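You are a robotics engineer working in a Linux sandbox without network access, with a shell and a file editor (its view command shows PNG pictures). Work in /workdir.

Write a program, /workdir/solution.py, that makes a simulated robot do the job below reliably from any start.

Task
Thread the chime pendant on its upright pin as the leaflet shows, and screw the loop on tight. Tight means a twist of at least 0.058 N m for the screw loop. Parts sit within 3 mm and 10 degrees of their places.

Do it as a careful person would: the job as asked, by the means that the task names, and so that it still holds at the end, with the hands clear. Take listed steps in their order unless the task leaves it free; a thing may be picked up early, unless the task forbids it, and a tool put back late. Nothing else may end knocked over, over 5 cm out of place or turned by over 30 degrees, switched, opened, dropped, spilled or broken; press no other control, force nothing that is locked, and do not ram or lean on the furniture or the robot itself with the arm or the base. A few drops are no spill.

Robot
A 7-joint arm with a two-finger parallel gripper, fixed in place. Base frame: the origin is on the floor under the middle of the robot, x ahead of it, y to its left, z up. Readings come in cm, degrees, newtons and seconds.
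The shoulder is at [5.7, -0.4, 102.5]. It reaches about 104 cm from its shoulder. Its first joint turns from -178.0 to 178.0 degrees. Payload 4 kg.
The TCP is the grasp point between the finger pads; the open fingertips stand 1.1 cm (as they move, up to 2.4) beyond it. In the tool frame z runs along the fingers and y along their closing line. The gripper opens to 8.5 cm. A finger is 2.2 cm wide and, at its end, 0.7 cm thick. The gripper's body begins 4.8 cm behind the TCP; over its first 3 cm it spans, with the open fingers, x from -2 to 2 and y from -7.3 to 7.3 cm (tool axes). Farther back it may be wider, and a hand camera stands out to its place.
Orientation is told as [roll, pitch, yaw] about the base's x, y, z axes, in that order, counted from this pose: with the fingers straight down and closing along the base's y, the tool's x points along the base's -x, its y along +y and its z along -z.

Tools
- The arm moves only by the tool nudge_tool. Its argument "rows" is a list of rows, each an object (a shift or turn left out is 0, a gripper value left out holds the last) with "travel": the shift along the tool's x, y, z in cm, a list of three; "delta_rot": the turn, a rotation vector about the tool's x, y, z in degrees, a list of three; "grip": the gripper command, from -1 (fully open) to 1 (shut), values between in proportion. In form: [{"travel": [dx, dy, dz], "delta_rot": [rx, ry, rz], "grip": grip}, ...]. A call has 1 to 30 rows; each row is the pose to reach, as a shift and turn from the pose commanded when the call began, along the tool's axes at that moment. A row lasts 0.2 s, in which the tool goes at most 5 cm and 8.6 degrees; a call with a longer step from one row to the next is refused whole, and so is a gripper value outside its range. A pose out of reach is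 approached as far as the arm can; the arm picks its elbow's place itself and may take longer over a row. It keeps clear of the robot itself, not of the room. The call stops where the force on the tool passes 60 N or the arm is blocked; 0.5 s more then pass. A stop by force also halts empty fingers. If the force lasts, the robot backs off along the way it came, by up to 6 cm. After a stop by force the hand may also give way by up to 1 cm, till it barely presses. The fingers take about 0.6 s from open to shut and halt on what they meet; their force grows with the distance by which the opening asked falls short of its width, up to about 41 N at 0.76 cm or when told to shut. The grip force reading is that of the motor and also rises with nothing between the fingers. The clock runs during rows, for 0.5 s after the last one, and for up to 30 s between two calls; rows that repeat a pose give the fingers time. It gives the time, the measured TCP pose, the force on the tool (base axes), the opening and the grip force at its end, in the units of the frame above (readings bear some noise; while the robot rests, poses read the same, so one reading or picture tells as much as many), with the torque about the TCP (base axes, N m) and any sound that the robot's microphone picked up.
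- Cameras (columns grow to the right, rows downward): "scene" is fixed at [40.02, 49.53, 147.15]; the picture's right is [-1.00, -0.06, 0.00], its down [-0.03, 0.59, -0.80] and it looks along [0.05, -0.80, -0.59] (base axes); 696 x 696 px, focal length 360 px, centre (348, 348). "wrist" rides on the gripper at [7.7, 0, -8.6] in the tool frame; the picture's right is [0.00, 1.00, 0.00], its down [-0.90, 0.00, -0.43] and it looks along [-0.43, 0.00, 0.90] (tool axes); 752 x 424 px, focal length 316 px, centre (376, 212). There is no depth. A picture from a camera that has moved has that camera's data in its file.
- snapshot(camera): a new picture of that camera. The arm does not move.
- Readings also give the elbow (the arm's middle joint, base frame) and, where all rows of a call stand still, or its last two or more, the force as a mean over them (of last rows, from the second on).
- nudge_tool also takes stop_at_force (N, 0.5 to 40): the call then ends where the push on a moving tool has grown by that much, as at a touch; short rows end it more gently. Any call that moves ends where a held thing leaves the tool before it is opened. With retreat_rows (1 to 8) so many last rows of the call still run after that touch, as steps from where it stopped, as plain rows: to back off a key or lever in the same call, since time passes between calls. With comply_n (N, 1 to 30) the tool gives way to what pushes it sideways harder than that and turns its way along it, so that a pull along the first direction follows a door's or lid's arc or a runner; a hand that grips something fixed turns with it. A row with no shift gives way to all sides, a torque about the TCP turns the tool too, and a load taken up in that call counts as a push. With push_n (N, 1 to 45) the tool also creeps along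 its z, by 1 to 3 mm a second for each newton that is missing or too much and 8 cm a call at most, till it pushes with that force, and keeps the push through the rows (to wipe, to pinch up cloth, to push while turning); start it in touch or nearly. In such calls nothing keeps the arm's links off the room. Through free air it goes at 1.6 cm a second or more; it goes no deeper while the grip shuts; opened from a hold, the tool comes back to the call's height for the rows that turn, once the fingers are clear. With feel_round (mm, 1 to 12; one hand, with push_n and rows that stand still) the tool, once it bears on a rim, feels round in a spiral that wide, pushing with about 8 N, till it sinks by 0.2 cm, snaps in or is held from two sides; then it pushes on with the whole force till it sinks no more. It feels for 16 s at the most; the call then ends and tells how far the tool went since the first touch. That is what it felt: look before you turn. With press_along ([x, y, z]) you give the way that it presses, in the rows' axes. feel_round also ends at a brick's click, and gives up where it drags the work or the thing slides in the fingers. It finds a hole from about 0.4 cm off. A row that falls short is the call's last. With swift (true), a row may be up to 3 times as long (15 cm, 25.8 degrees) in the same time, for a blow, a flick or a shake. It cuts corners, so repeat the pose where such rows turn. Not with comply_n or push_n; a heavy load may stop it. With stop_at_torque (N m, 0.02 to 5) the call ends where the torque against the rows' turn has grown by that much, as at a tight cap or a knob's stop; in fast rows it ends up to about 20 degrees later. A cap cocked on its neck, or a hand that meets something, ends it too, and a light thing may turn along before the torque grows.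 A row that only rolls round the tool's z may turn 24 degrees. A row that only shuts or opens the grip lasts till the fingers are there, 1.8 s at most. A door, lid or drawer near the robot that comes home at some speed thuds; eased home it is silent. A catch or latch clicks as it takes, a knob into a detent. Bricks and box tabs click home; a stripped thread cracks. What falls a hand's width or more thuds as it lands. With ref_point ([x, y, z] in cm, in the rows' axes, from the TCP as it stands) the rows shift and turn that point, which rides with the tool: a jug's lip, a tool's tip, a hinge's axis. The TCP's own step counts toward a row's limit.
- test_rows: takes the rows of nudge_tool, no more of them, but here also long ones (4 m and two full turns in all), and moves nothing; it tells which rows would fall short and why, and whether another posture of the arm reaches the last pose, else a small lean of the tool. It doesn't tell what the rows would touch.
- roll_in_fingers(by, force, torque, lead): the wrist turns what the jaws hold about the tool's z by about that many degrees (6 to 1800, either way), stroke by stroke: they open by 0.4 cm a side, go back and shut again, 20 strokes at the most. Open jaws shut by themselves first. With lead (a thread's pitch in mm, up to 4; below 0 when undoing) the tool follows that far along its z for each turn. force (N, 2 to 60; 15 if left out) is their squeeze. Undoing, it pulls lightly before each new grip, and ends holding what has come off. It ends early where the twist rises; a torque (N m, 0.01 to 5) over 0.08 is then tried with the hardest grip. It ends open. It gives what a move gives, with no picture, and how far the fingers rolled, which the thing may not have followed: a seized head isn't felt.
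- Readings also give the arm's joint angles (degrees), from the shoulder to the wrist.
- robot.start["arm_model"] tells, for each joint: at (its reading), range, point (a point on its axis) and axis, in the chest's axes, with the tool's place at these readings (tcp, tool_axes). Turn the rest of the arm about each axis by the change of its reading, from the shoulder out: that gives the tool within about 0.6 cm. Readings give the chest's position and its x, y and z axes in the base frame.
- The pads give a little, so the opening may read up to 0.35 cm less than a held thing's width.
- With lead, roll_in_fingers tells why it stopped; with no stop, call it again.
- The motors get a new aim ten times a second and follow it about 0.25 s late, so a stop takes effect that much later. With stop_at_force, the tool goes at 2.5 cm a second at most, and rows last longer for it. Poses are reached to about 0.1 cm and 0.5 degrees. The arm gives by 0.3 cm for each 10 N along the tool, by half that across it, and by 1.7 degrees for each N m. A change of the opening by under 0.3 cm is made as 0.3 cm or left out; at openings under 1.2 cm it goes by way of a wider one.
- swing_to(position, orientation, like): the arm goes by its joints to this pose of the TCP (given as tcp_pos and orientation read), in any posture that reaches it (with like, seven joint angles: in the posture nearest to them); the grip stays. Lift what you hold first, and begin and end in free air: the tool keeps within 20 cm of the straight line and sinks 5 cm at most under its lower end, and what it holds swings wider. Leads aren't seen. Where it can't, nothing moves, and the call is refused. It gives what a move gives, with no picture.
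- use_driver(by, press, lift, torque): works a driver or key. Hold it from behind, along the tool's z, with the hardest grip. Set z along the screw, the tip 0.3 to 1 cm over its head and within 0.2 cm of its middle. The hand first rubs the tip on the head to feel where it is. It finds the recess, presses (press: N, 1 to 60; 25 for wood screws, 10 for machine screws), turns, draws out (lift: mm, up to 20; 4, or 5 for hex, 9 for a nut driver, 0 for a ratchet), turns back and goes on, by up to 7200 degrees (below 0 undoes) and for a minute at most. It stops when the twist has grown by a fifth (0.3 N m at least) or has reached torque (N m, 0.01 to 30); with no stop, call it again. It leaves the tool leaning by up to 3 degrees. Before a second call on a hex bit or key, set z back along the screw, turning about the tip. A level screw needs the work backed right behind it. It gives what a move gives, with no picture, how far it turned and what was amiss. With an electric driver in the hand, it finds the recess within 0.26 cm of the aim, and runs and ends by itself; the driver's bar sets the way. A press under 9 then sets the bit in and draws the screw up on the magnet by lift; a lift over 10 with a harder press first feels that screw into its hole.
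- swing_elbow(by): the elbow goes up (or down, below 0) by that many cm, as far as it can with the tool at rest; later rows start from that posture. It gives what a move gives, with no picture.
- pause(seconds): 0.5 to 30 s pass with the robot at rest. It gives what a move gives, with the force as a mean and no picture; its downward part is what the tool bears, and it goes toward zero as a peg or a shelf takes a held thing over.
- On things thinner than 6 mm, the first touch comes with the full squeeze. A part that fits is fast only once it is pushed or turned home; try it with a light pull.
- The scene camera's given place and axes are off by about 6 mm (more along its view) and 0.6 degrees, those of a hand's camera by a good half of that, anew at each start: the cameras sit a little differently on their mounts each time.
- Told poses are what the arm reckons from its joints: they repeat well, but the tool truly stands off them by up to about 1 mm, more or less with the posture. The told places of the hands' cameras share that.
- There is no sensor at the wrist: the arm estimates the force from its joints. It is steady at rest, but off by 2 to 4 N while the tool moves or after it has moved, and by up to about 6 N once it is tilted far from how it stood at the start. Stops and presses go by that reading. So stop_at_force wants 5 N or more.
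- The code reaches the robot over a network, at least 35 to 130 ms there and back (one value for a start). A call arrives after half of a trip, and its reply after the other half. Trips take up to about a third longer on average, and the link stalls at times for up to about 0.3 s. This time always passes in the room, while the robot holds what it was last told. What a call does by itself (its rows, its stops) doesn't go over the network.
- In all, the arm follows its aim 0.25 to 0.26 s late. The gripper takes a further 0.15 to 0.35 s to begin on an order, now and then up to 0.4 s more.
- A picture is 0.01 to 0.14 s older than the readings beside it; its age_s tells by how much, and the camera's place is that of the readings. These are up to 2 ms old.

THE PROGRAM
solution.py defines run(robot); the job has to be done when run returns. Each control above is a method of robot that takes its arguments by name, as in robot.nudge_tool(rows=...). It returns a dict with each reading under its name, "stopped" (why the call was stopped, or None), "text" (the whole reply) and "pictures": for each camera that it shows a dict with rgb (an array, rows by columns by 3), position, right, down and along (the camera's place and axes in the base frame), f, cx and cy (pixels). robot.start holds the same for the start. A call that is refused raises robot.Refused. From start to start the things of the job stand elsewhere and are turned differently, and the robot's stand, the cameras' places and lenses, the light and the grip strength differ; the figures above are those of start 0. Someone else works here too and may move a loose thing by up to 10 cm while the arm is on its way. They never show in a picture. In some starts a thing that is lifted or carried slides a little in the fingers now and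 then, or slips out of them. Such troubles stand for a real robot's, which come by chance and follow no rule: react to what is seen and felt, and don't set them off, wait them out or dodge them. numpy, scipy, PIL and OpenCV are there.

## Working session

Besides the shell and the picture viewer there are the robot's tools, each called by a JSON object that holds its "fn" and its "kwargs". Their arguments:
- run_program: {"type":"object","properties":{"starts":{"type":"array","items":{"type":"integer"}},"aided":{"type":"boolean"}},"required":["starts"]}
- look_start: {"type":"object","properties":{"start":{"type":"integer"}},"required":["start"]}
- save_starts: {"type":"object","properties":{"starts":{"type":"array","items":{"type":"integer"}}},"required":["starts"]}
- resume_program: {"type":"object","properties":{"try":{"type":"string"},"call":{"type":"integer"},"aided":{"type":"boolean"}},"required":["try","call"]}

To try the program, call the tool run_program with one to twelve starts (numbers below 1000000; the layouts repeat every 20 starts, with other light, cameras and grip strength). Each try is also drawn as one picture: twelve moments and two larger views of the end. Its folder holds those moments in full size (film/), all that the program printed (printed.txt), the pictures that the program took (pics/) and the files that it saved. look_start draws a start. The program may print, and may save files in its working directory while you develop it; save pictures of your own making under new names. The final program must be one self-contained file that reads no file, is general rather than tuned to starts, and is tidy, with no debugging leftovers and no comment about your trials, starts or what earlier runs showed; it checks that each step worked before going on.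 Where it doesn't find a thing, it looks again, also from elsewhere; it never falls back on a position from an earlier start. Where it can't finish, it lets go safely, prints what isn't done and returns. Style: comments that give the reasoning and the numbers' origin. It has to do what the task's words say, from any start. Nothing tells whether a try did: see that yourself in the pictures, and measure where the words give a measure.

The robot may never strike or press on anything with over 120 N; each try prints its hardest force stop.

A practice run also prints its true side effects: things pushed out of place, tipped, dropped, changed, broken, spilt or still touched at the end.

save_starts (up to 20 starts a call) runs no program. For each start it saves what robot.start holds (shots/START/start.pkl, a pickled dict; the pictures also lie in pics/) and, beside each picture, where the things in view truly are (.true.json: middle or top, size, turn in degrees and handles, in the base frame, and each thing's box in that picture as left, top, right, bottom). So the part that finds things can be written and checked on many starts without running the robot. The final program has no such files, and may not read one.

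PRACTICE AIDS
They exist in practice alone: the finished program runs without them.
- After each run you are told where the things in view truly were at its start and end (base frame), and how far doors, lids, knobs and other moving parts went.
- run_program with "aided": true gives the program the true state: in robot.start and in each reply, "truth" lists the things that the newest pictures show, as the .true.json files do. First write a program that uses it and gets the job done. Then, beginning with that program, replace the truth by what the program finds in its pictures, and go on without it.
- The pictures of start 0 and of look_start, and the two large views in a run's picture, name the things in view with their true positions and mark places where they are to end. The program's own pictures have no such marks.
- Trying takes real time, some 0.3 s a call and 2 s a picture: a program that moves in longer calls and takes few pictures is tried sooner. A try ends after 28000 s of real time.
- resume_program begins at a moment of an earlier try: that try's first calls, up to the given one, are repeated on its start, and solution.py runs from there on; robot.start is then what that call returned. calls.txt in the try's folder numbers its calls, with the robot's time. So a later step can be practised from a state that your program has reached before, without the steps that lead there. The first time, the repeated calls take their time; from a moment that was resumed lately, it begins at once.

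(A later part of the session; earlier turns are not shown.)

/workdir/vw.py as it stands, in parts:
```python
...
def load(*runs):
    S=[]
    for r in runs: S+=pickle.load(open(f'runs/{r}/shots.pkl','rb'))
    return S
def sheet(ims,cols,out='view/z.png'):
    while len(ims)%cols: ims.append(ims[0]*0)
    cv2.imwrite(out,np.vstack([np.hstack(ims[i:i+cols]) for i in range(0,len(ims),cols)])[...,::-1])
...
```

```bash
cd /workdir && ls -la && cat p1_vision.py
```

```text
total 42692
drwxr-xr-x  7 agent agent     4096 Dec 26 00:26 .
drwxr-xr-x 22 root  root      4096 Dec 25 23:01 ..
-rw-r--r--  1 agent agent      831 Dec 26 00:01 an1.py
-rw-r--r--  1 agent agent      753 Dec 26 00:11 an2.py
-rw-r--r--  1 agent agent      633 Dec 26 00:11 an3.py
-rw-r--r--  1 agent agent     3642 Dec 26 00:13 cal.py
-rw-r--r--  1 agent agent     1539 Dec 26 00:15 data.py
-rw-r--r--  1 agent agent     4881 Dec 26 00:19 fit.py
-rw-r--r--  1 agent agent     1246 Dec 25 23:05 lib0.py
-rw-r--r--  1 agent agent     3016 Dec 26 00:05 lib1.py
-rw-r--r--  1 agent agent      922 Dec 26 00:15 mounts.pkl
-rw-r--r--  1 agent agent    21478 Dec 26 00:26 p1_vision.py
-rw-r--r--  1 agent agent      896 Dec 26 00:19 params.pkl
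drwxr-xr-x  2 agent agent     4096 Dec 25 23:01 pics
drwxr-xr-x 25 agent agent     4096 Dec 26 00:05 runs
-rw-r--r--  1 agent agent 43573326 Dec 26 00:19 samples.pkl
drwxr-xr-x 22 agent agent     4096 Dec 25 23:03 shots
-rw-r--r--  1 agent agent     7369 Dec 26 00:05 solution.py
drwxr-xr-x  3 agent agent     4096 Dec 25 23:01 start0
-rw-r--r--  1 agent agent     1273 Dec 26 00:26 t1.py
-rw-r--r--  1 agent agent     1355 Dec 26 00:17 tune.py
-rw-r--r--  1 agent agent     2042 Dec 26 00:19 tune2.py
-rw-r--r--  1 agent agent      363 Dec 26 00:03 v1.py
-rw-r--r--  1 agent agent      788 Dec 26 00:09 v2.py
-rw-r--r--  1 agent agent      521 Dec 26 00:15 v3.py
-rw-r--r--  1 agent agent      962 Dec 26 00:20 v4.py
drwxr-xr-x  2 agent agent     4096 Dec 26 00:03 view
-rw-r--r--  1 agent agent      697 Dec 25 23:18 vw.py
"""Thread the chime pendant on its upright pin and screw the loop on tight.

The hand camera does all the finding. It is first calibrated from a few views of
the bead board. Each part is then found by fitting its outline to the pictures,
gripped from above, aimed at the pin's tip as both appear in one picture, slid
down the pin, and checked in its place. A part that slides in the fingers is set
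down and gripped anew; one that falls is looked for, and stood up if it lies.

Lengths are in cm and angles in degrees, in the base frame unless said otherwise.
"""
import itertools
from dataclasses import dataclass, replace

import cv2
import numpy as np
from scipy.optimize import least_squares, minimize
from scipy.sparse import coo_matrix
from scipy.sparse.csgraph import connected_components
from scipy.spatial.transform import Rotation

X, Y, Z = np.eye(3)


class Failure(Exception):
    """The job can't go on; the text says why."""


def length(v):
    return np.linalg.norm(v, axis=-1)


def unit(v):
    return v / length(v)[..., None]


def apart(a, b):
    """Distance between points as seen from above."""
    return length(np.asarray(a)[..., :2] - np.asarray(b)[..., :2])


def at_height(point, z):
    return np.array([point[0], point[1], z])


def turn(axis, angle):
    return Rotation.from_rotvec(np.multiply(axis, angle), degrees=True).as_matrix()


def angle_between(a, b):
    return np.degrees(np.arccos(np.clip(a @ b, -1, 1)))


def lattice(*spans):
    """All sums of steps along some directions; a span is (direction, reach, step)."""
    lines = [np.arange(-round(reach / step), round(reach / step) + 1)[:, None] * step * np.asarray(way)
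             for way, reach, step in spans]
    return np.array([sum(steps) for steps in itertools.product(*lines)])


# ------------------------------------------------------------------ the kit

def circle(radius, height, n=36):
    t = np.arange(n) * 2 * np.pi / n
    return np.c_[radius * np.cos(t), radius * np.sin(t), np.full(n, height)]


def barrel(*profile):
    """Points of a turned body that is alike at both ends, from (radius, height) pairs."""
    return np.vstack([circle(r, side * h) for r, h in profile for side in (1, -1)])


@dataclass(frozen=True, eq=False)
class Kind:
    """A kind of part. Its own frame has the origin in its middle and z along its hole.

    The outlines were measured in calibrated close-up pictures of the parts.
    """
    name: str
    width: float
    height: float
    hue: float            # degrees on the colour wheel; None for silver
    tint: tuple           # weights of R, G and B under which it stands out from the felt
    body: np.ndarray      # points whose hull is its silhouette; None for open work
    rings: tuple          # circular edges seen from above: (style, radius, height, weight)
    toe: float = 0.1      # how far above its foot the fingertips take it
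    mouth: float = 0.0    # how far above its foot the hole begins
    under: tuple = None   # its rings as seen from below, where those differ


def bead(name, radius, half, hue, tint):
    body = barrel((radius - 0.12, half), (radius - 0.035, half / 2), (radius - 0.015, 0))
    return Kind(name, 2 * radius, 2 * half, hue, tint, body, (('hole', 0.195, half - 0.11, 0.25),))


GOLD, SILVER = (0.5, 0.5, -1), (0, 0, 1)
CARNELIAN = bead('carnelian bead', 0.65, 0.45, 17, (1, -0.5, -0.5))
LAPIS = bead('lapis bead', 0.65, 0.45, 228, (-0.5, -0.5, 1))
TURQUOISE = bead('turquoise bead', 0.75, 0.5, 176, (-1, 0.5, 0.5))
SPACER = Kind('fluted spacer', 1.4, 0.5, 43, (0.5, 0.5, -0.8),
              np.vstack([circle(0.62, 0.25), circle(0.53, -0.19)]), (('hole', 0.23, 0.11, 0.25),), toe=0.0)
BALL = Kind('chime ball', 1.6, 1.4, 43, GOLD, barrel((0.41, 0.7), (0.56, 0.53), (0.7, 0.28), (0.76, 0)),
            (('hole', 0.195, 0.57, 0.25),), toe=0.35)
BAND = Kind('gilt band', 4.5, 0.9, 43, GOLD, barrel((2.27, 0.44)), (('hole', 1.84, 0.03, 0.75),))
# Cup and cap are the same pierced dome, hollow side up and down: rim, middle ring and hub.
# The fingers take it by its rim, which is 0.5 tall.
HOLLOW = (('wire', 1.99, 0.70, 1.0), ('wire', 1.26, -0.42, 0.5),
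          ('disc', 0.455, -0.37, 0.2), ('hole', 0.27, -0.37, 0.1))
DOMED = (('wire', 2.0, -0.24, 1.0), ('wire', 1.26, 0.43, 0.5),
         ('disc', 0.455, 0.71, 0.2), ('hole', 0.22, 0.71, 0.1))
CUP = Kind('pierced dome (cup)', 4.1, 1.5, None, SILVER, None, HOLLOW, toe=0.9, under=DOMED)
CAP = Kind('pierced dome (cap)', 4.1, 1.5, None, SILVER, None, DOMED, toe=0.1, mouth=1.15, under=HOLLOW)
# The loop's barrel mirrors the felt, so only its shoulder and its eye show.
EYE = np.vstack([circle(0.6, side)[:, [0, 2, 1]] + [0, 0, 0.55] for side in (0.05, -0.05)])
LOOP = Kind('screw loop', 1.3, 2.3, None, SILVER, np.vstack([circle(0.6, -0.42), EYE]), (), toe=0.2)
# The bright thread at the pin's end, with the origin at its point.
PIN_TIP = Kind('pin', 0.3, 0.0, None, SILVER,
               np.vstack([circle(0.06, 0), circle(0.14, -0.2), circle(0.14, -0.65)]), ())

# Heights above the board's felt.
POST_TOP, BLOCK_TOP, PIN_TOP = 1.0, 2.0, 11.4
BOARD_SIZE = (17, 46)

# The leaflet's steps: the part, the height of its foot on the pin, and how far above that it is
# let go. The fingers don't fit into the cup or the band, hence the larger gaps of ball and cap.
LEAFLET = [(CARNELIAN, 2.3, 0.1), (SPACER, 3.2, 0.1), (CUP, 3.7, 0.15), (BALL, 4.1, 0.9),
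           (BAND, 4.8, 0.2), (CAP, 5.4, 0.3), (SPACER, 6.9, 0.15), (TURQUOISE, 7.4, 0.15),
           (LAPIS, 8.4, 0.15), (SPACER, 9.3, 0.15), (CARNELIAN, 9.8, 0.15), (LOOP, 10.7, 0.0)]


@dataclass(eq=False)
class Part:
    kind: Kind
    centre: np.ndarray
    rot: np.ndarray
    score: float = 0.0

    @property
    def tilt(self):
        return angle_between(self.rot[:, 2], Z)

    def point(self, height):
        """The point of its axis so far above its foot."""
        return self.centre + self.rot[:, 2] * (height - self.kind.height / 2)


# ------------------------------------------------------------------ pictures

FINGER_ROW = 250    # picture rows from here on may show the fingers


class View:
    """A hand camera picture and where it was taken.

    mount corrects the told place: a shift and a turn in the camera's own axes. drift is the
    constant by which the camera's told place and the told TCP disagree; balance the colour gains.
    """

    def __init__(self, picture, mount=np.zeros(6), drift=np.zeros(3), balance=np.ones(3)):
        axes = Rotation.from_matrix(np.array([picture[k] for k in ('right', 'down', 'along')]).T).as_matrix()
        self.eye = np.array(picture['position']) - drift + axes @ mount[:3]
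        self.rot = axes @ turn(mount[3:], 1)
        self.f = picture['f']
        self.middle = np.array([picture['cx'], picture['cy']]) - 0.5    # pixel centres
        self.raw, self.balance, self.fields = picture['rgb'], balance, {}

    @property
    def rgb(self):
        return (self.raw * self.balance).astype(np.float32)

    def pixel(self, points):
        q = (points - self.eye) @ self.rot
        return q[..., :2] / np.maximum(q[..., 2:], 0.1) * self.f + self.middle

    def ray(self, pixels):
        return unit(np.c_[(pixels - self.middle) / self.f, np.ones(len(pixels))] @ self.rot.T)

    def shows(self, points, margin=2):
        """Whether points lie in the part of the picture that the fingers never cover."""
        uv = self.pixel(points)
        return ((uv > margin) & (uv < np.array([self.raw.shape[1], FINGER_ROW]) - margin)).all(-1)

    def plan(self, image, points):
        """An image of this view laid onto a grid of points; NaN where they aren't shown."""
        uv = self.pixel(points).astype(np.float32)
        return np.where(self.shows(points), cv2.remap(image, uv, None, cv2.INTER_LINEAR), np.nan)

    def edges(self, tint, pixels):
        """The gradient of a tint at some pixels, scaled so that any clear edge gives about 1."""
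        if tint not in self.fields:
            grey = cv2.GaussianBlur(self.rgb @ np.float32(tint), (0, 0), 0.6)
            slope = np.dstack([cv2.Scharr(grey, -1, 1, 0), cv2.Scharr(grey, -1, 0, 1)])
            power = (slope ** 2).sum(2)
            grain = 9 * np.median(power)    # three times the usual slope is still noise
            self.fields[tint] = slope / np.sqrt(cv2.GaussianBlur(power, (0, 0), 2.5) + grain)[..., None]
        return cv2.remap(self.fields[tint], pixels.astype(np.float32), None, cv2.INTER_LINEAR)

    def carried(self, part, to):
        """Where a part that stays put in the hand is when the view `to` is taken."""
        change = to.rot @ self.rot.T
        return replace(part, centre=to.eye + change @ (part.centre - self.eye), rot=change @ part.rot)


def calibrate(pictures):
    """The camera's mounting error: the one under which all rays to each feature meet."""
    sift = cv2.SIFT_create(1200, contrastThreshold=0.012, enable_precise_upscale=True)
    found = [sift.detectAndCompute(cv2.cvtColor(p['rgb'], cv2.COLOR_RGB2GRAY), None) for p in pictures]
    pixels = [np.array([k.pt for k in keys]) for keys, _ in found]
    first = np.cumsum([0] + [len(p) for p in pixels])
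    views = [View(p) for p in pictures]
    links = []
    for i, j in itertools.combinations(range(len(views)), 2):
        pairs = np.array([(a.queryIdx, a.trainIdx)
                          for a, b in cv2.BFMatcher().knnMatch(found[i][1], found[j][1], k=2)
                          if a.distance < 0.75 * b.distance], int).reshape(-1, 2)
        a, b = pixels[i][pairs[:, 0]], pixels[j][pairs[:, 1]]
        across = np.cross(views[i].ray(a), views[j].ray(b))
        near = np.abs(across @ (views[i].eye - views[j].eye)) < 2 * length(across)
        links.append((pairs + first[[i, j]])[near & (length(a - b) > 4)])    # the fingers stand still
    links = np.vstack(links)
    graph = coo_matrix((np.ones(len(links)), links.T), shape=(first[-1], first[-1]))
    track = connected_components(graph, directed=False)[1]
    camera, pixels = np.repeat(np.arange(len(views)), np.diff(first)), np.vstack(pixels)

    def misses(mount, use):
        """By how many pixels each ray misses the point that is nearest to all of its track."""
        views = [View(p, mount) for p in pictures]
        rays = np.vstack([v.ray(pixels[use & (camera == i)]) for i, v in enumerate(views)])
        eyes = np.array([v.eye for v in views])[camera[use]]
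        index = np.unique(track[use], return_inverse=True)[1]
        square = np.eye(3) - rays[:, :, None] * rays[:, None]
        a, b = np.zeros((index.max() + 1, 3, 3)), np.zeros((index.max() + 1, 3, 1))
        np.add.at(a, index, square)
        np.add.at(b, index, square @ eyes[:, :, None])
        points = np.linalg.solve(a + 1e-9 * np.eye(3), b)[index, :, 0]
        return (unit(points - eyes) - rays) * views[0].f

    mount, long = np.zeros(6), np.bincount(track)[track] >= 3
    for limit in (25, 4, 1.5, 1):    # pixels; false matches drop out as the fit closes in
        use = long & ~np.isin(track, track[long][length(misses(mount, long)) > limit])
        if use.sum() < 150:
            raise Failure('the hand camera could not be calibrated')
        # The error is told to be some 0.4 cm and 0.4 degrees, which serves as a weak prior.
        mount = least_squares(lambda m: np.r_[misses(m, use).ravel(), m / 0.4], mount,
                              loss='soft_l1', f_scale=limit / 4).x
    return mount


# ------------------------------------------------------------------ fitting outlines

def outward(curve):
    """Outward normals of a closed curve of pixels."""
    ahead = np.roll(curve, -1, 0) - np.roll(curve, 1, 0)
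    normals = np.c_[ahead[:, 1], -ahead[:, 0]] / (length(ahead)[:, None] + 1e-9)
    return normals * np.sign(((curve - curve.mean(0)) * normals).sum())


def outline(part, view):
    """Pixels on the part's edges, and the weighted directions in which its tint falls off there."""
    kind, rot, rings = part.kind, part.rot, part.kind.rings
    sight = view.eye - part.centre
    facing = unit(sight) @ rot[:, 2]
    if facing < 0 and rings:
        rot, rings = rot * [1, -1, -1], kind.under or rings
    pixels, normals = [], []
    if kind.body is not None:
        hull = cv2.convexHull(view.pixel(part.centre + kind.body @ rot.T).astype(np.float32))[:, 0]
        hull = np.vstack([hull, hull[:1]]).astype(float)
        run = np.r_[0, np.cumsum(length(np.diff(hull, axis=0)))]
        steps = np.arange(48) / 48 * run[-1]
        curve = np.c_[np.interp(steps, run, hull[:, 0]), np.interp(steps, run, hull[:, 1])]
        pixels.append(curve)
        normals.append(outward(curve) / len(curve))
    for style, radius, height, weight in rings:
        curve = view.pixel(part.centre + circle(radius, height, 48 if radius > 1 else 16) @ rot.T)
        out = outward(curve)
        if style == 'wire':    # two edges; with the blur they lie 0.08 to either side
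            half = 0.082 * view.f / length(sight)
            pixels += [curve + half * out, curve - half * out]
            normals += [out * weight / len(curve) / 2, -out * weight / len(curve) / 2]
        else:    # seen edge-on, a ring closes up
            pixels.append(curve)
            normals.append(out * (weight if style == 'disc' else -weight) * min(1, 2 * abs(facing)) / len(curve))
    return np.vstack(pixels), np.vstack(normals)


def agreement(part, views, shifts=np.zeros((1, 3))):
    """How well the pictures' edges follow the part's outline, for each small shift of it."""
    total = 0
    for view in views:
        pixels, normals = outline(part, view)
        moved = view.pixel(part.centre + shifts) - view.pixel(part.centre)
        total = total - (view.edges(part.kind.tint, pixels + moved[:, None]) * normals).sum((1, 2))
    return total / len(views)


def best_shift(part, views, shifts):
    scores = agreement(part, views, shifts)
    return replace(part, centre=part.centre + shifts[scores.argmax()], score=scores.max())


def polish(part, views, ways, axes=()):
    """The best pose nearby, shifting along `ways` and turning about `axes` only."""
    ways, axes = np.reshape(ways, (-1, 3)), np.reshape(axes, (-1, 3))
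    count = len(ways) + len(axes)

    def posed(x):    # one unit moves the outline by about a pixel
        return replace(part, centre=part.centre + 0.05 * x[:len(ways)] @ ways,
                       rot=turn(x[len(ways):] @ axes, 6 / part.kind.width) @ part.rot)

    best = minimize(lambda x: -agreement(posed(x), views)[0], np.zeros(count), method='Nelder-Mead',
                    options=dict(initial_simplex=np.vstack([np.zeros(count), np.eye(count)]),
                                 xatol=0.05, fatol=1e-3))
    return replace(posed(best.x), score=-best.fun)


def fit(part, views, ways, reach, axes=()):
    """Search within `reach` along some directions, then polish."""
    step = 0.06 if len(ways) < 3 else 0.1
    return polish(best_shift(part, views, lattice(*[(way, reach, step) for way in ways])), views, ways, axes)


# ------------------------------------------------------------------ finding things

def grid(centre, half, step):
    """A level square grid of points."""
    line = np.arange(-half, half + step / 2, step)
    return centre + line[:, None, None] * X + line[None, :, None] * Y


def blend(plans):
    """The mean of several views' plans; 0 where none shows the place."""
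    return np.nansum(plans, 0) / np.maximum(np.isfinite(plans).sum(0), 1)


@dataclass
class Board:
    centre: np.ndarray    # on the felt
    yaw: float            # of its short axis, which points away from the robot
    balance: np.ndarray   # colour gains that give the felt its daylight colour

    @property
    def z(self):
        return self.centre[2]

    def local(self, points):
        return (points - self.centre) @ turn(Z, self.yaw)

    def margin(self, points):
        """How far points lie inside the board's edge."""
        return (np.array(BOARD_SIZE) / 2 - np.abs(self.local(points)[..., :2])).min(-1)


def find_board(views, around):
    """The green felt of the bead board, or None if it isn't wholly in view."""
    smooth = [cv2.blur(v.raw.astype(np.float32), (7, 7)) + 1 for v in views]
    green = [s[..., 1] / np.sqrt(s[..., 0] * s[..., 2]) for s in smooth]
    # The felt is the greenest large area, by 6 % or more over anything grey in the same light.
    level = np.percentile([g[:FINGER_ROW] for g in green], 96) - 0.04
    felt = [np.float32(np.abs(g - level - 0.04) < 0.04) for g in green]

    def overlap(z):    # only at the true height do the views agree on where the felt lies
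        plans = np.array([v.plan(f, grid(at_height(around, z), 45, 0.6)) for v, f in zip(views, felt)])
        share = blend(plans)[np.isfinite(plans).sum(0) > 1]
        return (share ** 2).sum() / (share.sum() + 1)

    z = max(np.arange(around[2] - 15, around[2] + 15, 1.0), key=overlap)
    z = max(np.arange(z - 1, z + 1, 0.1), key=overlap)
    points = grid(at_height(around, z), 45, 0.3)
    mask = blend([v.plan(f, points) for v, f in zip(views, felt)]) > 0.5
    mask = cv2.morphologyEx(np.uint8(mask), cv2.MORPH_OPEN, np.ones((3, 3)))
    count, labels, stats, _ = cv2.connectedComponentsWithStats(mask)
    if count < 2:
        return None
    largest = labels == 1 + stats[1:, cv2.CC_STAT_AREA].argmax()
    middle, size, yaw = cv2.minAreaRect(np.float32(points[largest][:, :2]))
    if np.abs(np.sort(size) - BOARD_SIZE).max() > 3:
        return None
    yaw = (yaw + (90 if size[0] > size[1] else 0) + 90) % 180 - 90
    colour = np.median(np.vstack([s[f > 0] for s, f in zip(smooth, felt)]), axis=0)
    return Board(np.array([*middle, z]), yaw, np.array([0.91, 1.02, 0.98]) * colour.mean() / colour)


def showing(views, point, radius):
    return [v for v in views if v.shows(point, radius * v.f / length(v.eye - point))]


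def find_pin(views, board):
    """The pin's tip, found over the darkest patch of the board, which is its black block."""
    points = grid(board.centre + BLOCK_TOP * Z, 26, 0.2)
    light = blend([v.plan(v.rgb.mean(2) / v.rgb[:FINGER_ROW].mean(), points) for v in views])
    light = np.where(board.margin(points) > 2, cv2.blur(light, (19, 19)), np.inf)
    guess = at_height(points.reshape(-1, 3)[light.argmin()], board.z + PIN_TOP)
    views = sorted(showing(views, guess, 0), key=lambda v: length(v.eye - guess))[:5]
    return fit(Part(PIN_TIP, guess, np.eye(3)), views, (X, Y, Z), 0.8) if len(views) > 1 else None


def colour_spots(kind, views, board, count):
    """The places on and around the board that show most of a kind's colour."""
    step = 0.2
    points = grid(board.centre + (POST_TOP + kind.height) / 2 * Z, 32, step)
    plans = []
    for view in views:
        rgb = view.rgb
        hue, saturation, value = cv2.split(cv2.cvtColor(rgb, cv2.COLOR_RGB2HSV))
        ground = cv2.medianBlur(view.raw[..., 1], 61) + np.float32(5)
        if kind.hue is None:
            colour = np.clip(rgb.min(2) / ground - 1.05, 0, 0.5) * (saturation < 0.25)
        else:
            off = (hue - kind.hue + 180) % 360 - 180
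            colour = np.exp(-(off / (11 if kind.hue < 90 else 25)) ** 2) * np.clip(saturation - 0.2, 0, 0.3)
            colour *= np.minimum(value / ground, 1.5)
        plans.append(view.plan(np.float32(colour), points))
    cells = int(kind.width / step) | 1
    disc = cv2.getStructuringElement(cv2.MORPH_ELLIPSE, (cells, cells))
    amount = cv2.filter2D(cv2.GaussianBlur(blend(plans), (0, 0), 1.5), -1, disc / disc.sum())
    # The leaflet stands close behind the board, so little room is searched on that side.
    amount *= (board.margin(points) > -7) & (board.local(points)[..., 0] < BOARD_SIZE[0] / 2 + 1)
    peaks = (amount == cv2.dilate(amount, disc)) & (amount > 0.01)
    return points[peaks][np.argsort(-amount[peaks])[:count]]


def stances(kind, fallen):
    """The ways in which a part may stand, or also lie once it has fallen."""
    tilts = [0] + ([180] if kind.under else [])
    if fallen:
        tilts += [15, 30, 50, 150, 165] if kind.under else [15, 30] if kind is BAND else [45, 90]
    spins = range(0, 180, 30) if kind is LOOP else [0]
    return [turn(Z, way) @ turn(Y, tilt) @ turn(Z, spin) for tilt in tilts
            for way in (range(0, 360, 30) if tilt % 180 else [0]) for spin in spins]


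def examine(kind, views, spot, fallen):
    """The best fit of a kind of part near a spot, in any stance."""
    views = sorted(showing(views, spot, kind.width / 2), key=lambda v: length(v.eye - spot))[:5]
    if len(views) < 2:
        return Part(kind, spot, np.eye(3))
    shifts = lattice((X, 0.6, 0.12), (Y, 0.6, 0.12), (Z, 1.6 if fallen else 0.8, 0.2))
    tries = sorted((best_shift(Part(kind, spot, rot), views, shifts) for rot in stances(kind, fallen)),
                   key=lambda p: -p.score)[:3]
    axes = ([X, Y] if fallen else []) + ([Z] if kind is LOOP else [])
    part = max((polish(p, views, (X, Y, Z), axes) for p in tries), key=lambda p: p.score)
    if part.tilt > 90 and kind.under is None and kind is not LOOP:    # both ends are alike
        part.rot = part.rot * [1, -1, -1]
    return part


def find_parts(kind, views, board, taken, fallen=False):
    """All fits of a kind away from the things in `taken`, the best first."""
    found = [examine(kind, views, spot, fallen) for spot in colour_spots(kind, views, board, 12)
             if all(apart(spot, centre) > radius for centre, radius in taken)]
    return sorted(found, key=lambda p: -p.score)
```

```bash
cd /workdir && cat solution.py && cat t1.py && cat lib1.py && cat data.py && cat vw.py
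```

```text
import numpy as np, cv2, pickle
from scipy.spatial.transform import Rotation as Rot
R0=np.diag([-1.,1,-1])
def ori(r=0,p=0,y=0): return Rot.from_euler('xyz',[r,p,y],degrees=True).as_matrix()@R0
def tip(w): return 1.1+np.sqrt(5.715**2-(w/2-.55)**2)-4.356
def gcmd(w): return float(np.clip(1-2*w/8.5,-1,1))
class Arm:
    def __init__(s,robot):
        s.r=robot; s.last=robot.start; s.shots=[]; s.p,s.R=s.pose(); s.truth={}
    def pose(s): return np.array(s.last['tcp_pos'],float), ori(*s.last['orientation'])
    def pr(s,tag):
        r=s.last; print(tag,r['t'],r['tcp_pos'],'cmd',np.round(s.p,2),r['orientation'],'F',r['force'],r['wrist_torque'],'w',r['width'],r['grip_force'],r['stopped'] or '',r.get('sound',''),r.get('sounds',''))
    def move(s,p,R=None,w=None,step=4.0,rstep=7.0,hold=2,**kw):
        R=s.R if R is None else R; p=np.array(p,float)
        d=s.R.T@(p-s.p); rv=Rot.from_matrix(s.R.T@R).as_rotvec(degrees=True)
        n=max(1,int(np.ceil(max(np.linalg.norm(d)/step,np.linalg.norm(rv)/rstep))))
        n=min(n,30-hold)
        rows=[]
        for i in list(range(1,n+1))+[n]*hold:
            row={'travel':list(map(float,d*i/n)),'delta_rot':list(map(float,rv*i/n))}
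            if w is not None: row['grip']=gcmd(w)
            rows.append(row)
        s.last=s.r.nudge_tool(rows=rows,**kw); s.p,s.R=p,R
        mp,mR=s.pose(); off=np.linalg.norm(mp-p)>.35 or Rot.from_matrix(R.T@mR).magnitude()>np.radians(1.3)
        if hold and off or s.last['stopped']:
            s.pr('RESYNC'); s.p,s.R=mp,mR
        return s.last
    def fine(s,p,tol=.03):
        p=np.array(p,float)
        for i in range(4):
            e=p-s.pose()[0]
            if np.abs(e[:2]).max()<tol: break
            q=s.p+e*.6
            s.move(q+[0,0,.3],hold=0); s.move(q)
    def grip(s,w):
        s.last=s.r.nudge_tool(rows=[{'grip':gcmd(w)}]); return s.last
    def snap(s,name,cam='wrist'):
        r=s.r.snapshot(camera=cam); p=r['pictures'][cam]
        s.shots.append(dict(name=name,pic=p,pose=s.pose(),width=s.last['width'],truth=r.get('truth'),joints=s.last['joint angles']))
        s.seen=r.get('truth')
        return p
    def save(s): pickle.dump(s.shots,open('shots.pkl','wb'))
    def near(s,xy,rad=3):
        T=s.seen or []
        if isinstance(T,dict): T=T.get('things',T)
        old=getattr(s,'old',set()); new=set()
        for t in T:
            if np.hypot(*(np.array(t['centre'][:2])-xy))<rad and 'board' not in t['name']:
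                new.add(f"{t['name'][:9]} {t['centre'][:2]} y{t['yaw']} t{t['tilt']} {t['foot_top_z']}")
        if new-old: print('    T',' | '.join(sorted(new-old)))
        s.old=new
PARTS=[('carn',(-5.5,8),1.3,.9,0.05),('spacer',(-5.5,-8),1.4,.5,-.05),('cup',(4,10),4.1,1.5,.9),('ball',(-5.5,18.5),1.6,1.4,.35),('band',(4,18.5),4.5,.9,.1),('cap',(4,-10),4.1,1.5,0.0),
('spacer',(-5.5,-13.25),1.4,.5,0),('turq',(.4,-18.5),1.5,1.0,.1),('lapis',(-5.5,13.25),1.3,.9,.1),('spacer',(-5.5,-18.5),1.4,.5,0),('carn',(6.2,-18.5),1.3,.9,.1),('loop',(-6.2,0),1.3,2.3,.2)]
def run(robot):
    a=Arm(robot); TOP=102.3; YAW=25; W=ori(0,0,YAW); CAM=(W@[7.7,0,0])[:2]
    def things(): return a.last.get('truth') or []
    def see(name):
        a.snap(name); return a.seen
    def find(T,name,xy,rad=14,z=None):
        c=[t for t in T if t['name']==name and np.hypot(*(np.array(t['centre'][:2])-xy))<rad and (z is None or z[0]<t['centre'][2]<z[1])]
        return min(c,key=lambda t:np.hypot(*(np.array(t['centre'][:2])-xy))) if c else None
    NAME=dict(carn='carnelian bead',spacer='fluted spacer',cup='pierced dome',cap='pierced dome',ball='chime ball',band='gilt band',turq='turquoise bead',lapis='lapis bead',loop='screw loop')
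    rel=[95.7,95.7,94.7,95.9,96.0,96.7,97.9,98.4,99.4,100.3,100.8,102.05]
    try:
        a.last=robot.swing_to(position=[42,0,120],orientation=[0,0,YAW],like=[0,10,0,80,0,90,-155]); a.p,a.R=a.pose()
        a.move([50,0,118],W); T=see('look')
        b=[t for t in T if t['name']=='bead board'][0]; pin=np.array(b['centre'][:2]); print(pin)
        for j,(off,yaw,z) in enumerate([((0,0),25,109),((0,0),70,109),((0,0),115,109),((0,0),160,109),((0,0),205,109)]):
            a.move([*pin,z],ori(0,0,yaw),hold=3,rstep=8); T=see(f'cal{j}')
        a.move([*pin,109],ori(0,0,115),rstep=8); a.move([*pin,109],W,rstep=8)
        for k,(name,off,D,H,low) in enumerate(PARTS):
            home=xy=pin+off; z0=91.9
            a.move([*(pin-CAM),106.5],W,w=D+1.2,hold=3); see(f'{k}pintop')
            for attempt in range(4):
                tag=f'{k}_{attempt}'
                a.move([*(xy-CAM),106.5],W,w=D+1.2,hold=3); t=find(see(tag+'top'),NAME[name],xy,z=(80,94))
                if t is None: print(name,'not seen'); break
                if np.hypot(*(np.array(t['centre'][:2])-xy))>.15 or abs(t['foot_top_z'][0]-z0)>.15 or 5<t['tilt']<175:
                    print(name,'MOVED',np.round(np.array(t['centre'][:2])-home,1),t['tilt'],t['yaw'],t['foot_top_z'])
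                    xy=np.array(t['centre'][:2]); z0=t['foot_top_z'][0]; a.move([*(xy-CAM),106.5],hold=3); see(tag+'top2')
                    if 8<t['tilt']<172 or z0<90.5 or np.hypot(*(xy-pin))<5: t=None; break
                zt=z0+max(low,.1 if z0<91.5 else -1)+tip(D); hang=zt-z0
                a.move([*xy,106.5]); a.move([*xy,zt+3.5]); see(tag+'hover')
                a.move([*xy,zt],step=1.5); a.grip(D-.3); see(tag+'grip'); g=a.last['grip_force']
                lost=False; log=''
                for p,st in (([*xy,zt+1.2],.5),([*xy,TOP+hang+1.5],4),([*pin,TOP+hang+1.5],4)):
                    r=a.move(p,step=st)
                    t=find(things(),NAME[name],a.pose()[0][:2],3,z=(a.p[2]-4,200))
                    if t: log+=f" {np.round((np.array(t['centre'])-a.pose()[0]+[0,0,hang-H/2])*10).astype(int).tolist()}t{t['tilt']}".replace(', ',',')
                    if r['stopped'] or r['width']<D-.2: a.pr('LOST '+name); lost=True; see(tag+'lost'); robot.pause(seconds=2); a.move([*a.p[:2],106.5]); break
                if not lost:
                    t=find(see(f'{k}_{attempt}above'),NAME[name],a.pose()[0][:2],3,z=(101,200))
                    e=np.array(t['centre'])-a.pose()[0]+[0,0,hang-H/2]
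                    if np.abs(e).max()>.17 or 4<t['tilt']<176: print('SLID',name,(W.T@e).round(2),t['tilt'],t['yaw'],log,a.last['width'],a.last['grip_force'])
                    break
                print(name,g,log)
            if t is None or lost: print('skip',name); continue
            if np.abs(e).max()<.17: e*=0
            pt=find(a.seen,'pendant pin',pin); tp=pin+2*(np.array(pt['centre'][:2])-pin)*(pt['tilt']>0) if pt else pin
            a.fine([*(tp-e[:2]),a.p[2]]); hang-=e[2]
            a.move([*a.p[:2],TOP+hang+.2-(1 if name=='cap' else 0)],step=.5)
            if name=='loop': a.move([*a.p[:2],rel[k]+hang],step=.1,stop_at_force=6); see(f'{k}in'); return
            r=a.move([*a.p[:2],a.p[2]-1.4],step=.2,stop_at_force=6); see(f'{k}in')
            if r['stopped']: a.pr('stop'); a.near(pin); return
            r=a.move([*a.p[:2],rel[k]+hang],step=.5,stop_at_force=6)
            if r['stopped']: a.pr('stop2'); a.near(pin)
            a.grip(D+.6); a.move([*a.p[:2],106.5]); t=[t for t in see(f'{k}after') if t['name']==NAME[name] and np.hypot(*(np.array(t['centre'][:2])-pin))<2]; print(name,max([(x['foot_top_z'][0],x['tilt']) for x in t],default=None),end='; ')
    finally: a.save()
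from p1_vision import *
from vw import load
from lib1 import PARTS
import pickle,time,sys
np.set_printoptions(suppress=True,linewidth=200,precision=2)
M=pickle.load(open('mounts.pkl','rb'))
for s in map(int,sys.argv[1:]):
    S=load(f'013_start{s}')[:12]; pin=np.array([t for t in S[0]['truth'] if t['name']=='bead board'][0]['centre'][:2])
    t=time.time(); b=find_board([View(x['pic']) for x in S],np.array([52,0,90.])); print(s,pin,b,time.time()-t)
    m=calibrate([x['pic'] for x in S]); V=[View(x['pic'],m) for x in S]; b=find_board(V,b.centre); print(b)
    V=[View(x['pic'],m,balance=b.balance) for x in S]
    p=find_pin(V,b); print('pin',p.centre,round(p.score,2))
    for kind in (CUP,CAP,BAND,BALL,SPACER,CARNELIAN,LAPIS,TURQUOISE,LOOP):
        t=time.time(); F=find_parts(kind,V,b,[(p.centre,2.5)])
        hs=[]
        for f in F[:1]:
            v=V[1]; u=np.round(v.pixel(f.centre+[-.3*f.kind.width*(1.5 if kind is BAND else 1),0,0])).astype(int); hs=cv2.cvtColor(v.rgb[u[1]-1:u[1]+2,u[0]-1:u[0]+2].mean((0,1),keepdims=True),cv2.COLOR_RGB2HSV)[0,0]
        print(kind.name[-14:],hs,' '.join(f"{(f.centre-[*pin,91.9+kind.height/2]).round(1).tolist()}{'v' if f.tilt>90 else ''}{f.score:.2f}".replace(', ',',') for f in F[:6]),len(F),round(time.time()-t,1))
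import numpy as np, cv2, pickle
from scipy.spatial.transform import Rotation as Rot
R0=np.diag([-1.,1,-1])
def ori(r=0,p=0,y=0): return Rot.from_euler('xyz',[r,p,y],degrees=True).as_matrix()@R0
def tip(w): return 1.1+np.sqrt(5.715**2-(w/2-.55)**2)-4.356
def gcmd(w): return float(np.clip(1-2*w/8.5,-1,1))
class Arm:
    def __init__(s,robot):
        s.r=robot; s.last=robot.start; s.shots=[]; s.p,s.R=s.pose(); s.truth={}
    def pose(s): return np.array(s.last['tcp_pos'],float), ori(*s.last['orientation'])
    def pr(s,tag):
        r=s.last; print(tag,r['t'],r['tcp_pos'],'cmd',np.round(s.p,2),r['orientation'],'F',r['force'],r['wrist_torque'],'w',r['width'],r['grip_force'],r['stopped'] or '',r.get('sound',''),r.get('sounds',''))
    def move(s,p,R=None,w=None,step=4.0,rstep=7.0,hold=2,**kw):
        R=s.R if R is None else R; p=np.array(p,float)
        d=s.R.T@(p-s.p); rv=Rot.from_matrix(s.R.T@R).as_rotvec(degrees=True)
        n=max(1,int(np.ceil(max(np.linalg.norm(d)/step,np.linalg.norm(rv)/rstep))))
        n=min(n,30-hold)
        rows=[]
        for i in list(range(1,n+1))+[n]*hold:
            row={'travel':list(map(float,d*i/n)),'delta_rot':list(map(float,rv*i/n))}
            if w is not None: row['grip']=gcmd(w)
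            rows.append(row)
        s.last=s.r.nudge_tool(rows=rows,**kw); s.p,s.R=p,R
        mp,mR=s.pose(); off=np.linalg.norm(mp-p)>.35 or Rot.from_matrix(R.T@mR).magnitude()>np.radians(1.3)
        if hold and off or s.last['stopped']:
            s.pr('RESYNC'); s.p,s.R=mp,mR
        return s.last
    def fine(s,p,tol=.03):
        p=np.array(p,float)
        for i in range(4):
            e=p-s.pose()[0]
            if np.abs(e[:2]).max()<tol: break
            q=s.p+e*.6
            s.move(q+[0,0,.3],hold=0); s.move(q)
    def grip(s,w):
        s.last=s.r.nudge_tool(rows=[{'grip':gcmd(w)}]); return s.last
    def snap(s,name,cam='wrist'):
        r=s.r.snapshot(camera=cam); p=r['pictures'][cam]
        s.shots.append(dict(name=name,pic=p,pose=s.pose(),width=s.last['width'],truth=r.get('truth'),joints=s.last['joint angles']))
        s.seen=r.get('truth')
        return p
    def save(s): pickle.dump(s.shots,open('shots.pkl','wb'))
    def near(s,xy,rad=3):
        T=s.seen or []
        if isinstance(T,dict): T=T.get('things',T)
        old=getattr(s,'old',set()); new=set()
        for t in T:
            if np.hypot(*(np.array(t['centre'][:2])-xy))<rad and 'board' not in t['name']:
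                new.add(f"{t['name'][:9]} {t['centre'][:2]} y{t['yaw']} t{t['tilt']} {t['foot_top_z']}")
        if new-old: print('    T',' | '.join(sorted(new-old)))
        s.old=new
PARTS=[('carn',(-5.5,8),1.3,.9,0.05),('spacer',(-5.5,-8),1.4,.5,-.05),('cup',(4,10),4.1,1.5,.9),('ball',(-5.5,18.5),1.6,1.4,.35),('band',(4,18.5),4.5,.9,.1),('cap',(4,-10),4.1,1.5,0.0),
('spacer',(-5.5,-13.25),1.4,.5,0),('turq',(.4,-18.5),1.5,1.0,.1),('lapis',(-5.5,13.25),1.3,.9,.1),('spacer',(-5.5,-18.5),1.4,.5,0),('carn',(6.2,-18.5),1.3,.9,.1),('loop',(-6.2,0),1.3,2.3,.2)]
import pickle,os,numpy as np,cv2
from cal import *
from vw import load,sheet
from lib1 import PARTS,tip
np.set_printoptions(suppress=True,linewidth=200,precision=2)
if not os.path.exists('mounts.pkl'):
    M={}
    for s in (1,3,4,6,8,13): M[s]=calibrate([x['pic'] for x in load(f'013_start{s}')[:12]])[0]
    for s in (0,2,5,7): M[s]=calibrate([x['pic'] for x in load(f'014_start{s}')[:9]])[0]
    pickle.dump(M,open('mounts.pkl','wb'))
M=pickle.load(open('mounts.pkl','rb'))
def run(r):
    S=load(r); m=M[int(r.split('start')[1])]
    pin=np.array([t for t in S[0]['truth'] if t['name']=='bead board'][0]['centre'][:2])
    for s in S: s['v']=View(s['pic'],m)
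    return {s['name']:s for s in S},pin
def face(v,P,half,n=400,gamma=.7):
    "picture resampled on a plane through P square to the line of sight; up = world z"
    d=(P-v.C)/np.linalg.norm(P-v.C); a=v.R[:,0]-d*(d@v.R[:,0]) if abs(d[2])>.985 else np.cross([0,0,1],d); a=-a/np.linalg.norm(a); b=np.cross(d,a)
    g=(np.arange(n)+.5)/n*2*half-half; Q=P+g[None,:,None]*a+g[:,None,None]*b
    uv=v.px(Q).astype(np.float32); im=cv2.remap(v.rgb,uv[...,0],uv[...,1],cv2.INTER_CUBIC)
    im=(255*np.clip(im/max(np.percentile(im,99.5),1),0,1)**gamma).astype(np.uint8)
    def to(X):
        X=np.asarray(X,float)-v.C; X=v.C+X*(((P-v.C)@d)/(X@d))[...,None]-P
        return (np.stack([X@a,X@b],-1)+half)/(2*half)*n-.5
    return np.ascontiguousarray(im),to
def dots(im,uv,col=(0,255,0),r=1):
    for p in uv: cv2.circle(im,tuple(int(round(x*16)) for x in p),r*16,col,-1,cv2.LINE_AA,4)
import pickle,cv2,numpy as np
def load(*runs):
    S=[]
    for r in runs: S+=pickle.load(open(f'runs/{r}/shots.pkl','rb'))
    return S
def sheet(ims,cols,out='view/z.png'):
    while len(ims)%cols: ims.append(ims[0]*0)
    cv2.imwrite(out,np.vstack([np.hstack(ims[i:i+cols]) for i in range(0,len(ims),cols)])[...,::-1])
def crop(rgb,cx,cy,rx,ry,z,name='',gamma=.75):
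    im=cv2.copyMakeBorder(rgb,200,200,200,200,cv2.BORDER_CONSTANT); cx=int(cx)+200; cy=int(cy)+200
    c=cv2.resize(im[cy-ry:cy+ry,cx-rx:cx+rx],None,fx=z,fy=z,interpolation=cv2.INTER_CUBIC)
    c=np.ascontiguousarray((255*(c/255.)**gamma).astype(np.uint8)[::-1,::-1])
    cv2.putText(c,name,(3,14),0,.5,(255,255,0),1); return c
```

View /workdir/start0/pics/000_scene.png

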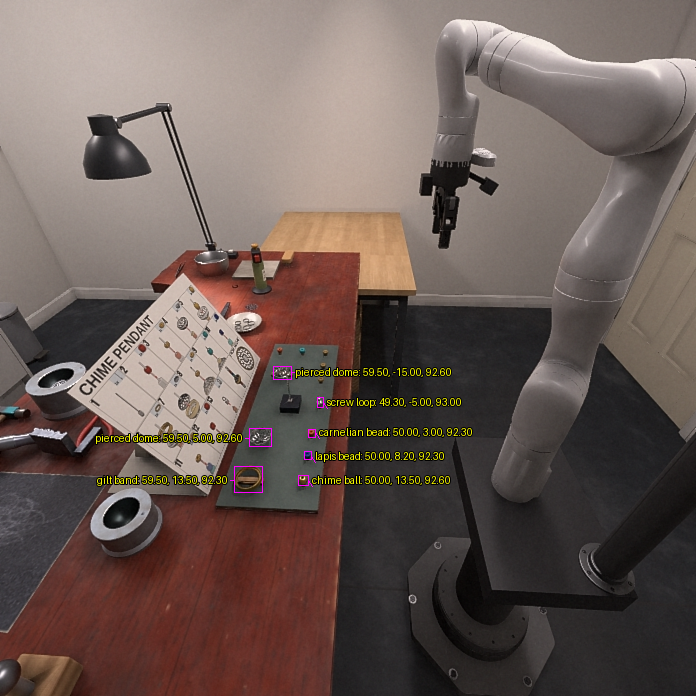

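```bash
cd /workdir && ls runs runs/013_start8 | head -60 && python - <<'E'
from vw import *
S=load('013_start8')
print([s['name'] for s in S])
ims=[cv2.resize(s['pic']['rgb'],None,fx=.66,fy=.66,interpolation=cv2.INTER_AREA) for s in S[:12]]
sheet(ims,3)
for s in S[:12]: print(s['name'],s['pose'][0].round(1),s['joints'])
E
```

```text
runs:
002_start1
003_start0
004_start0
005_start0
006_start0
007_start0
008_start0
009_start0
010_start0
011_start0
012_start0
013_start1
013_start13
013_start3
013_start4
013_start6
013_start8
014_start0
014_start1
014_start2
014_start3
014_start5
014_start7

runs/013_start8:
calls.txt
film
film.png
pics
printed.txt
shots.pkl
solution.py
['look', 'cal0', 'cal1', 'cal2', 'cal3', 'cal4', 'cal5', 'cal6', 'cal7', 'cal8', 'cal9', 'cal10', '0_0hover', '0_0grip', '0above', '0in', '0after', '1_0hover', '1_0grip', '1above', '1in', '1after', '2_0hover', '2_0grip', '2above', '2in', '2after', '3_0hover', '3_0grip', '3above', '3in', '3after', '4_0hover', '4_0grip', '4above', '4in', '4after', '5_0hover', '5_0grip', '5above', '5in', '5after', '6_0hover', '6_0grip', '6above', '6in', '6after', '7_0hover', '7_0grip', '7above', '7in', '7after', '8_0hover', '8_0grip', '8above', '8in', '8after', '9_0hover', '9_0grip', '9above', '9in', '9after', '10_0hover', '10_0grip', '10above', '10in', '10after', '11_0hover', '11_0grip', '11above', '11in']
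look [ 48.  -0. 120.] [2.4, 15.9, 4.1, 59.4, -1.2, 104.7, -153.7]
cal0 [ 50.5  -5.1 110. ] [-1.7, 18.4, 7.3, 74.2, -2.2, 87.5, -171.3]
cal1 [ 50.4  -5.  109.9] [-6.4, 18.5, 0.3, 74.3, -0.1, 87.3, -128.3]
cal2 [ 50.4  -5.  110. ] [-11.1, 18.8, -6.7, 73.9, 2.1, 87.5, -85.4]
cal3 [ 50.5  -5.1 110. ] [-17.6, 19.6, -16.7, 73.5, 5.7, 87.7, -43.6]
cal4 [ 50.5  -5.  112. ] [3.4, 19.2, -7.2, 73.7, 24.1, 91.4, -100.8]
cal5 [ 50.5  -5.1 112. ] [2.2, 34.2, 5.6, 49.6, 7.9, 115.7, -149.8]
cal6 [ 54.5  -5.  110. ] [-9.4, 15.0, 2.9, 80.8, -10.0, 72.6, -140.9]
cal7 [ 50.5   0.9 110. ] [15.2, 14.1, 1.0, 83.6, 19.6, 79.1, -172.6]
cal8 [ 50.5 -11.1 110. ] [-21.9, 31.1, 2.4, 58.0, -14.9, 106.0, -133.2]
cal9 [ 53.5  -5.  120. ] [-3.8, 25.5, 4.9, 44.9, -2.1, 109.7, -147.7]
cal10 [ 50.4  -5.  107. ] [-3.0, 18.9, 5.2, 79.1, -1.6, 82.2, -147.1]
```

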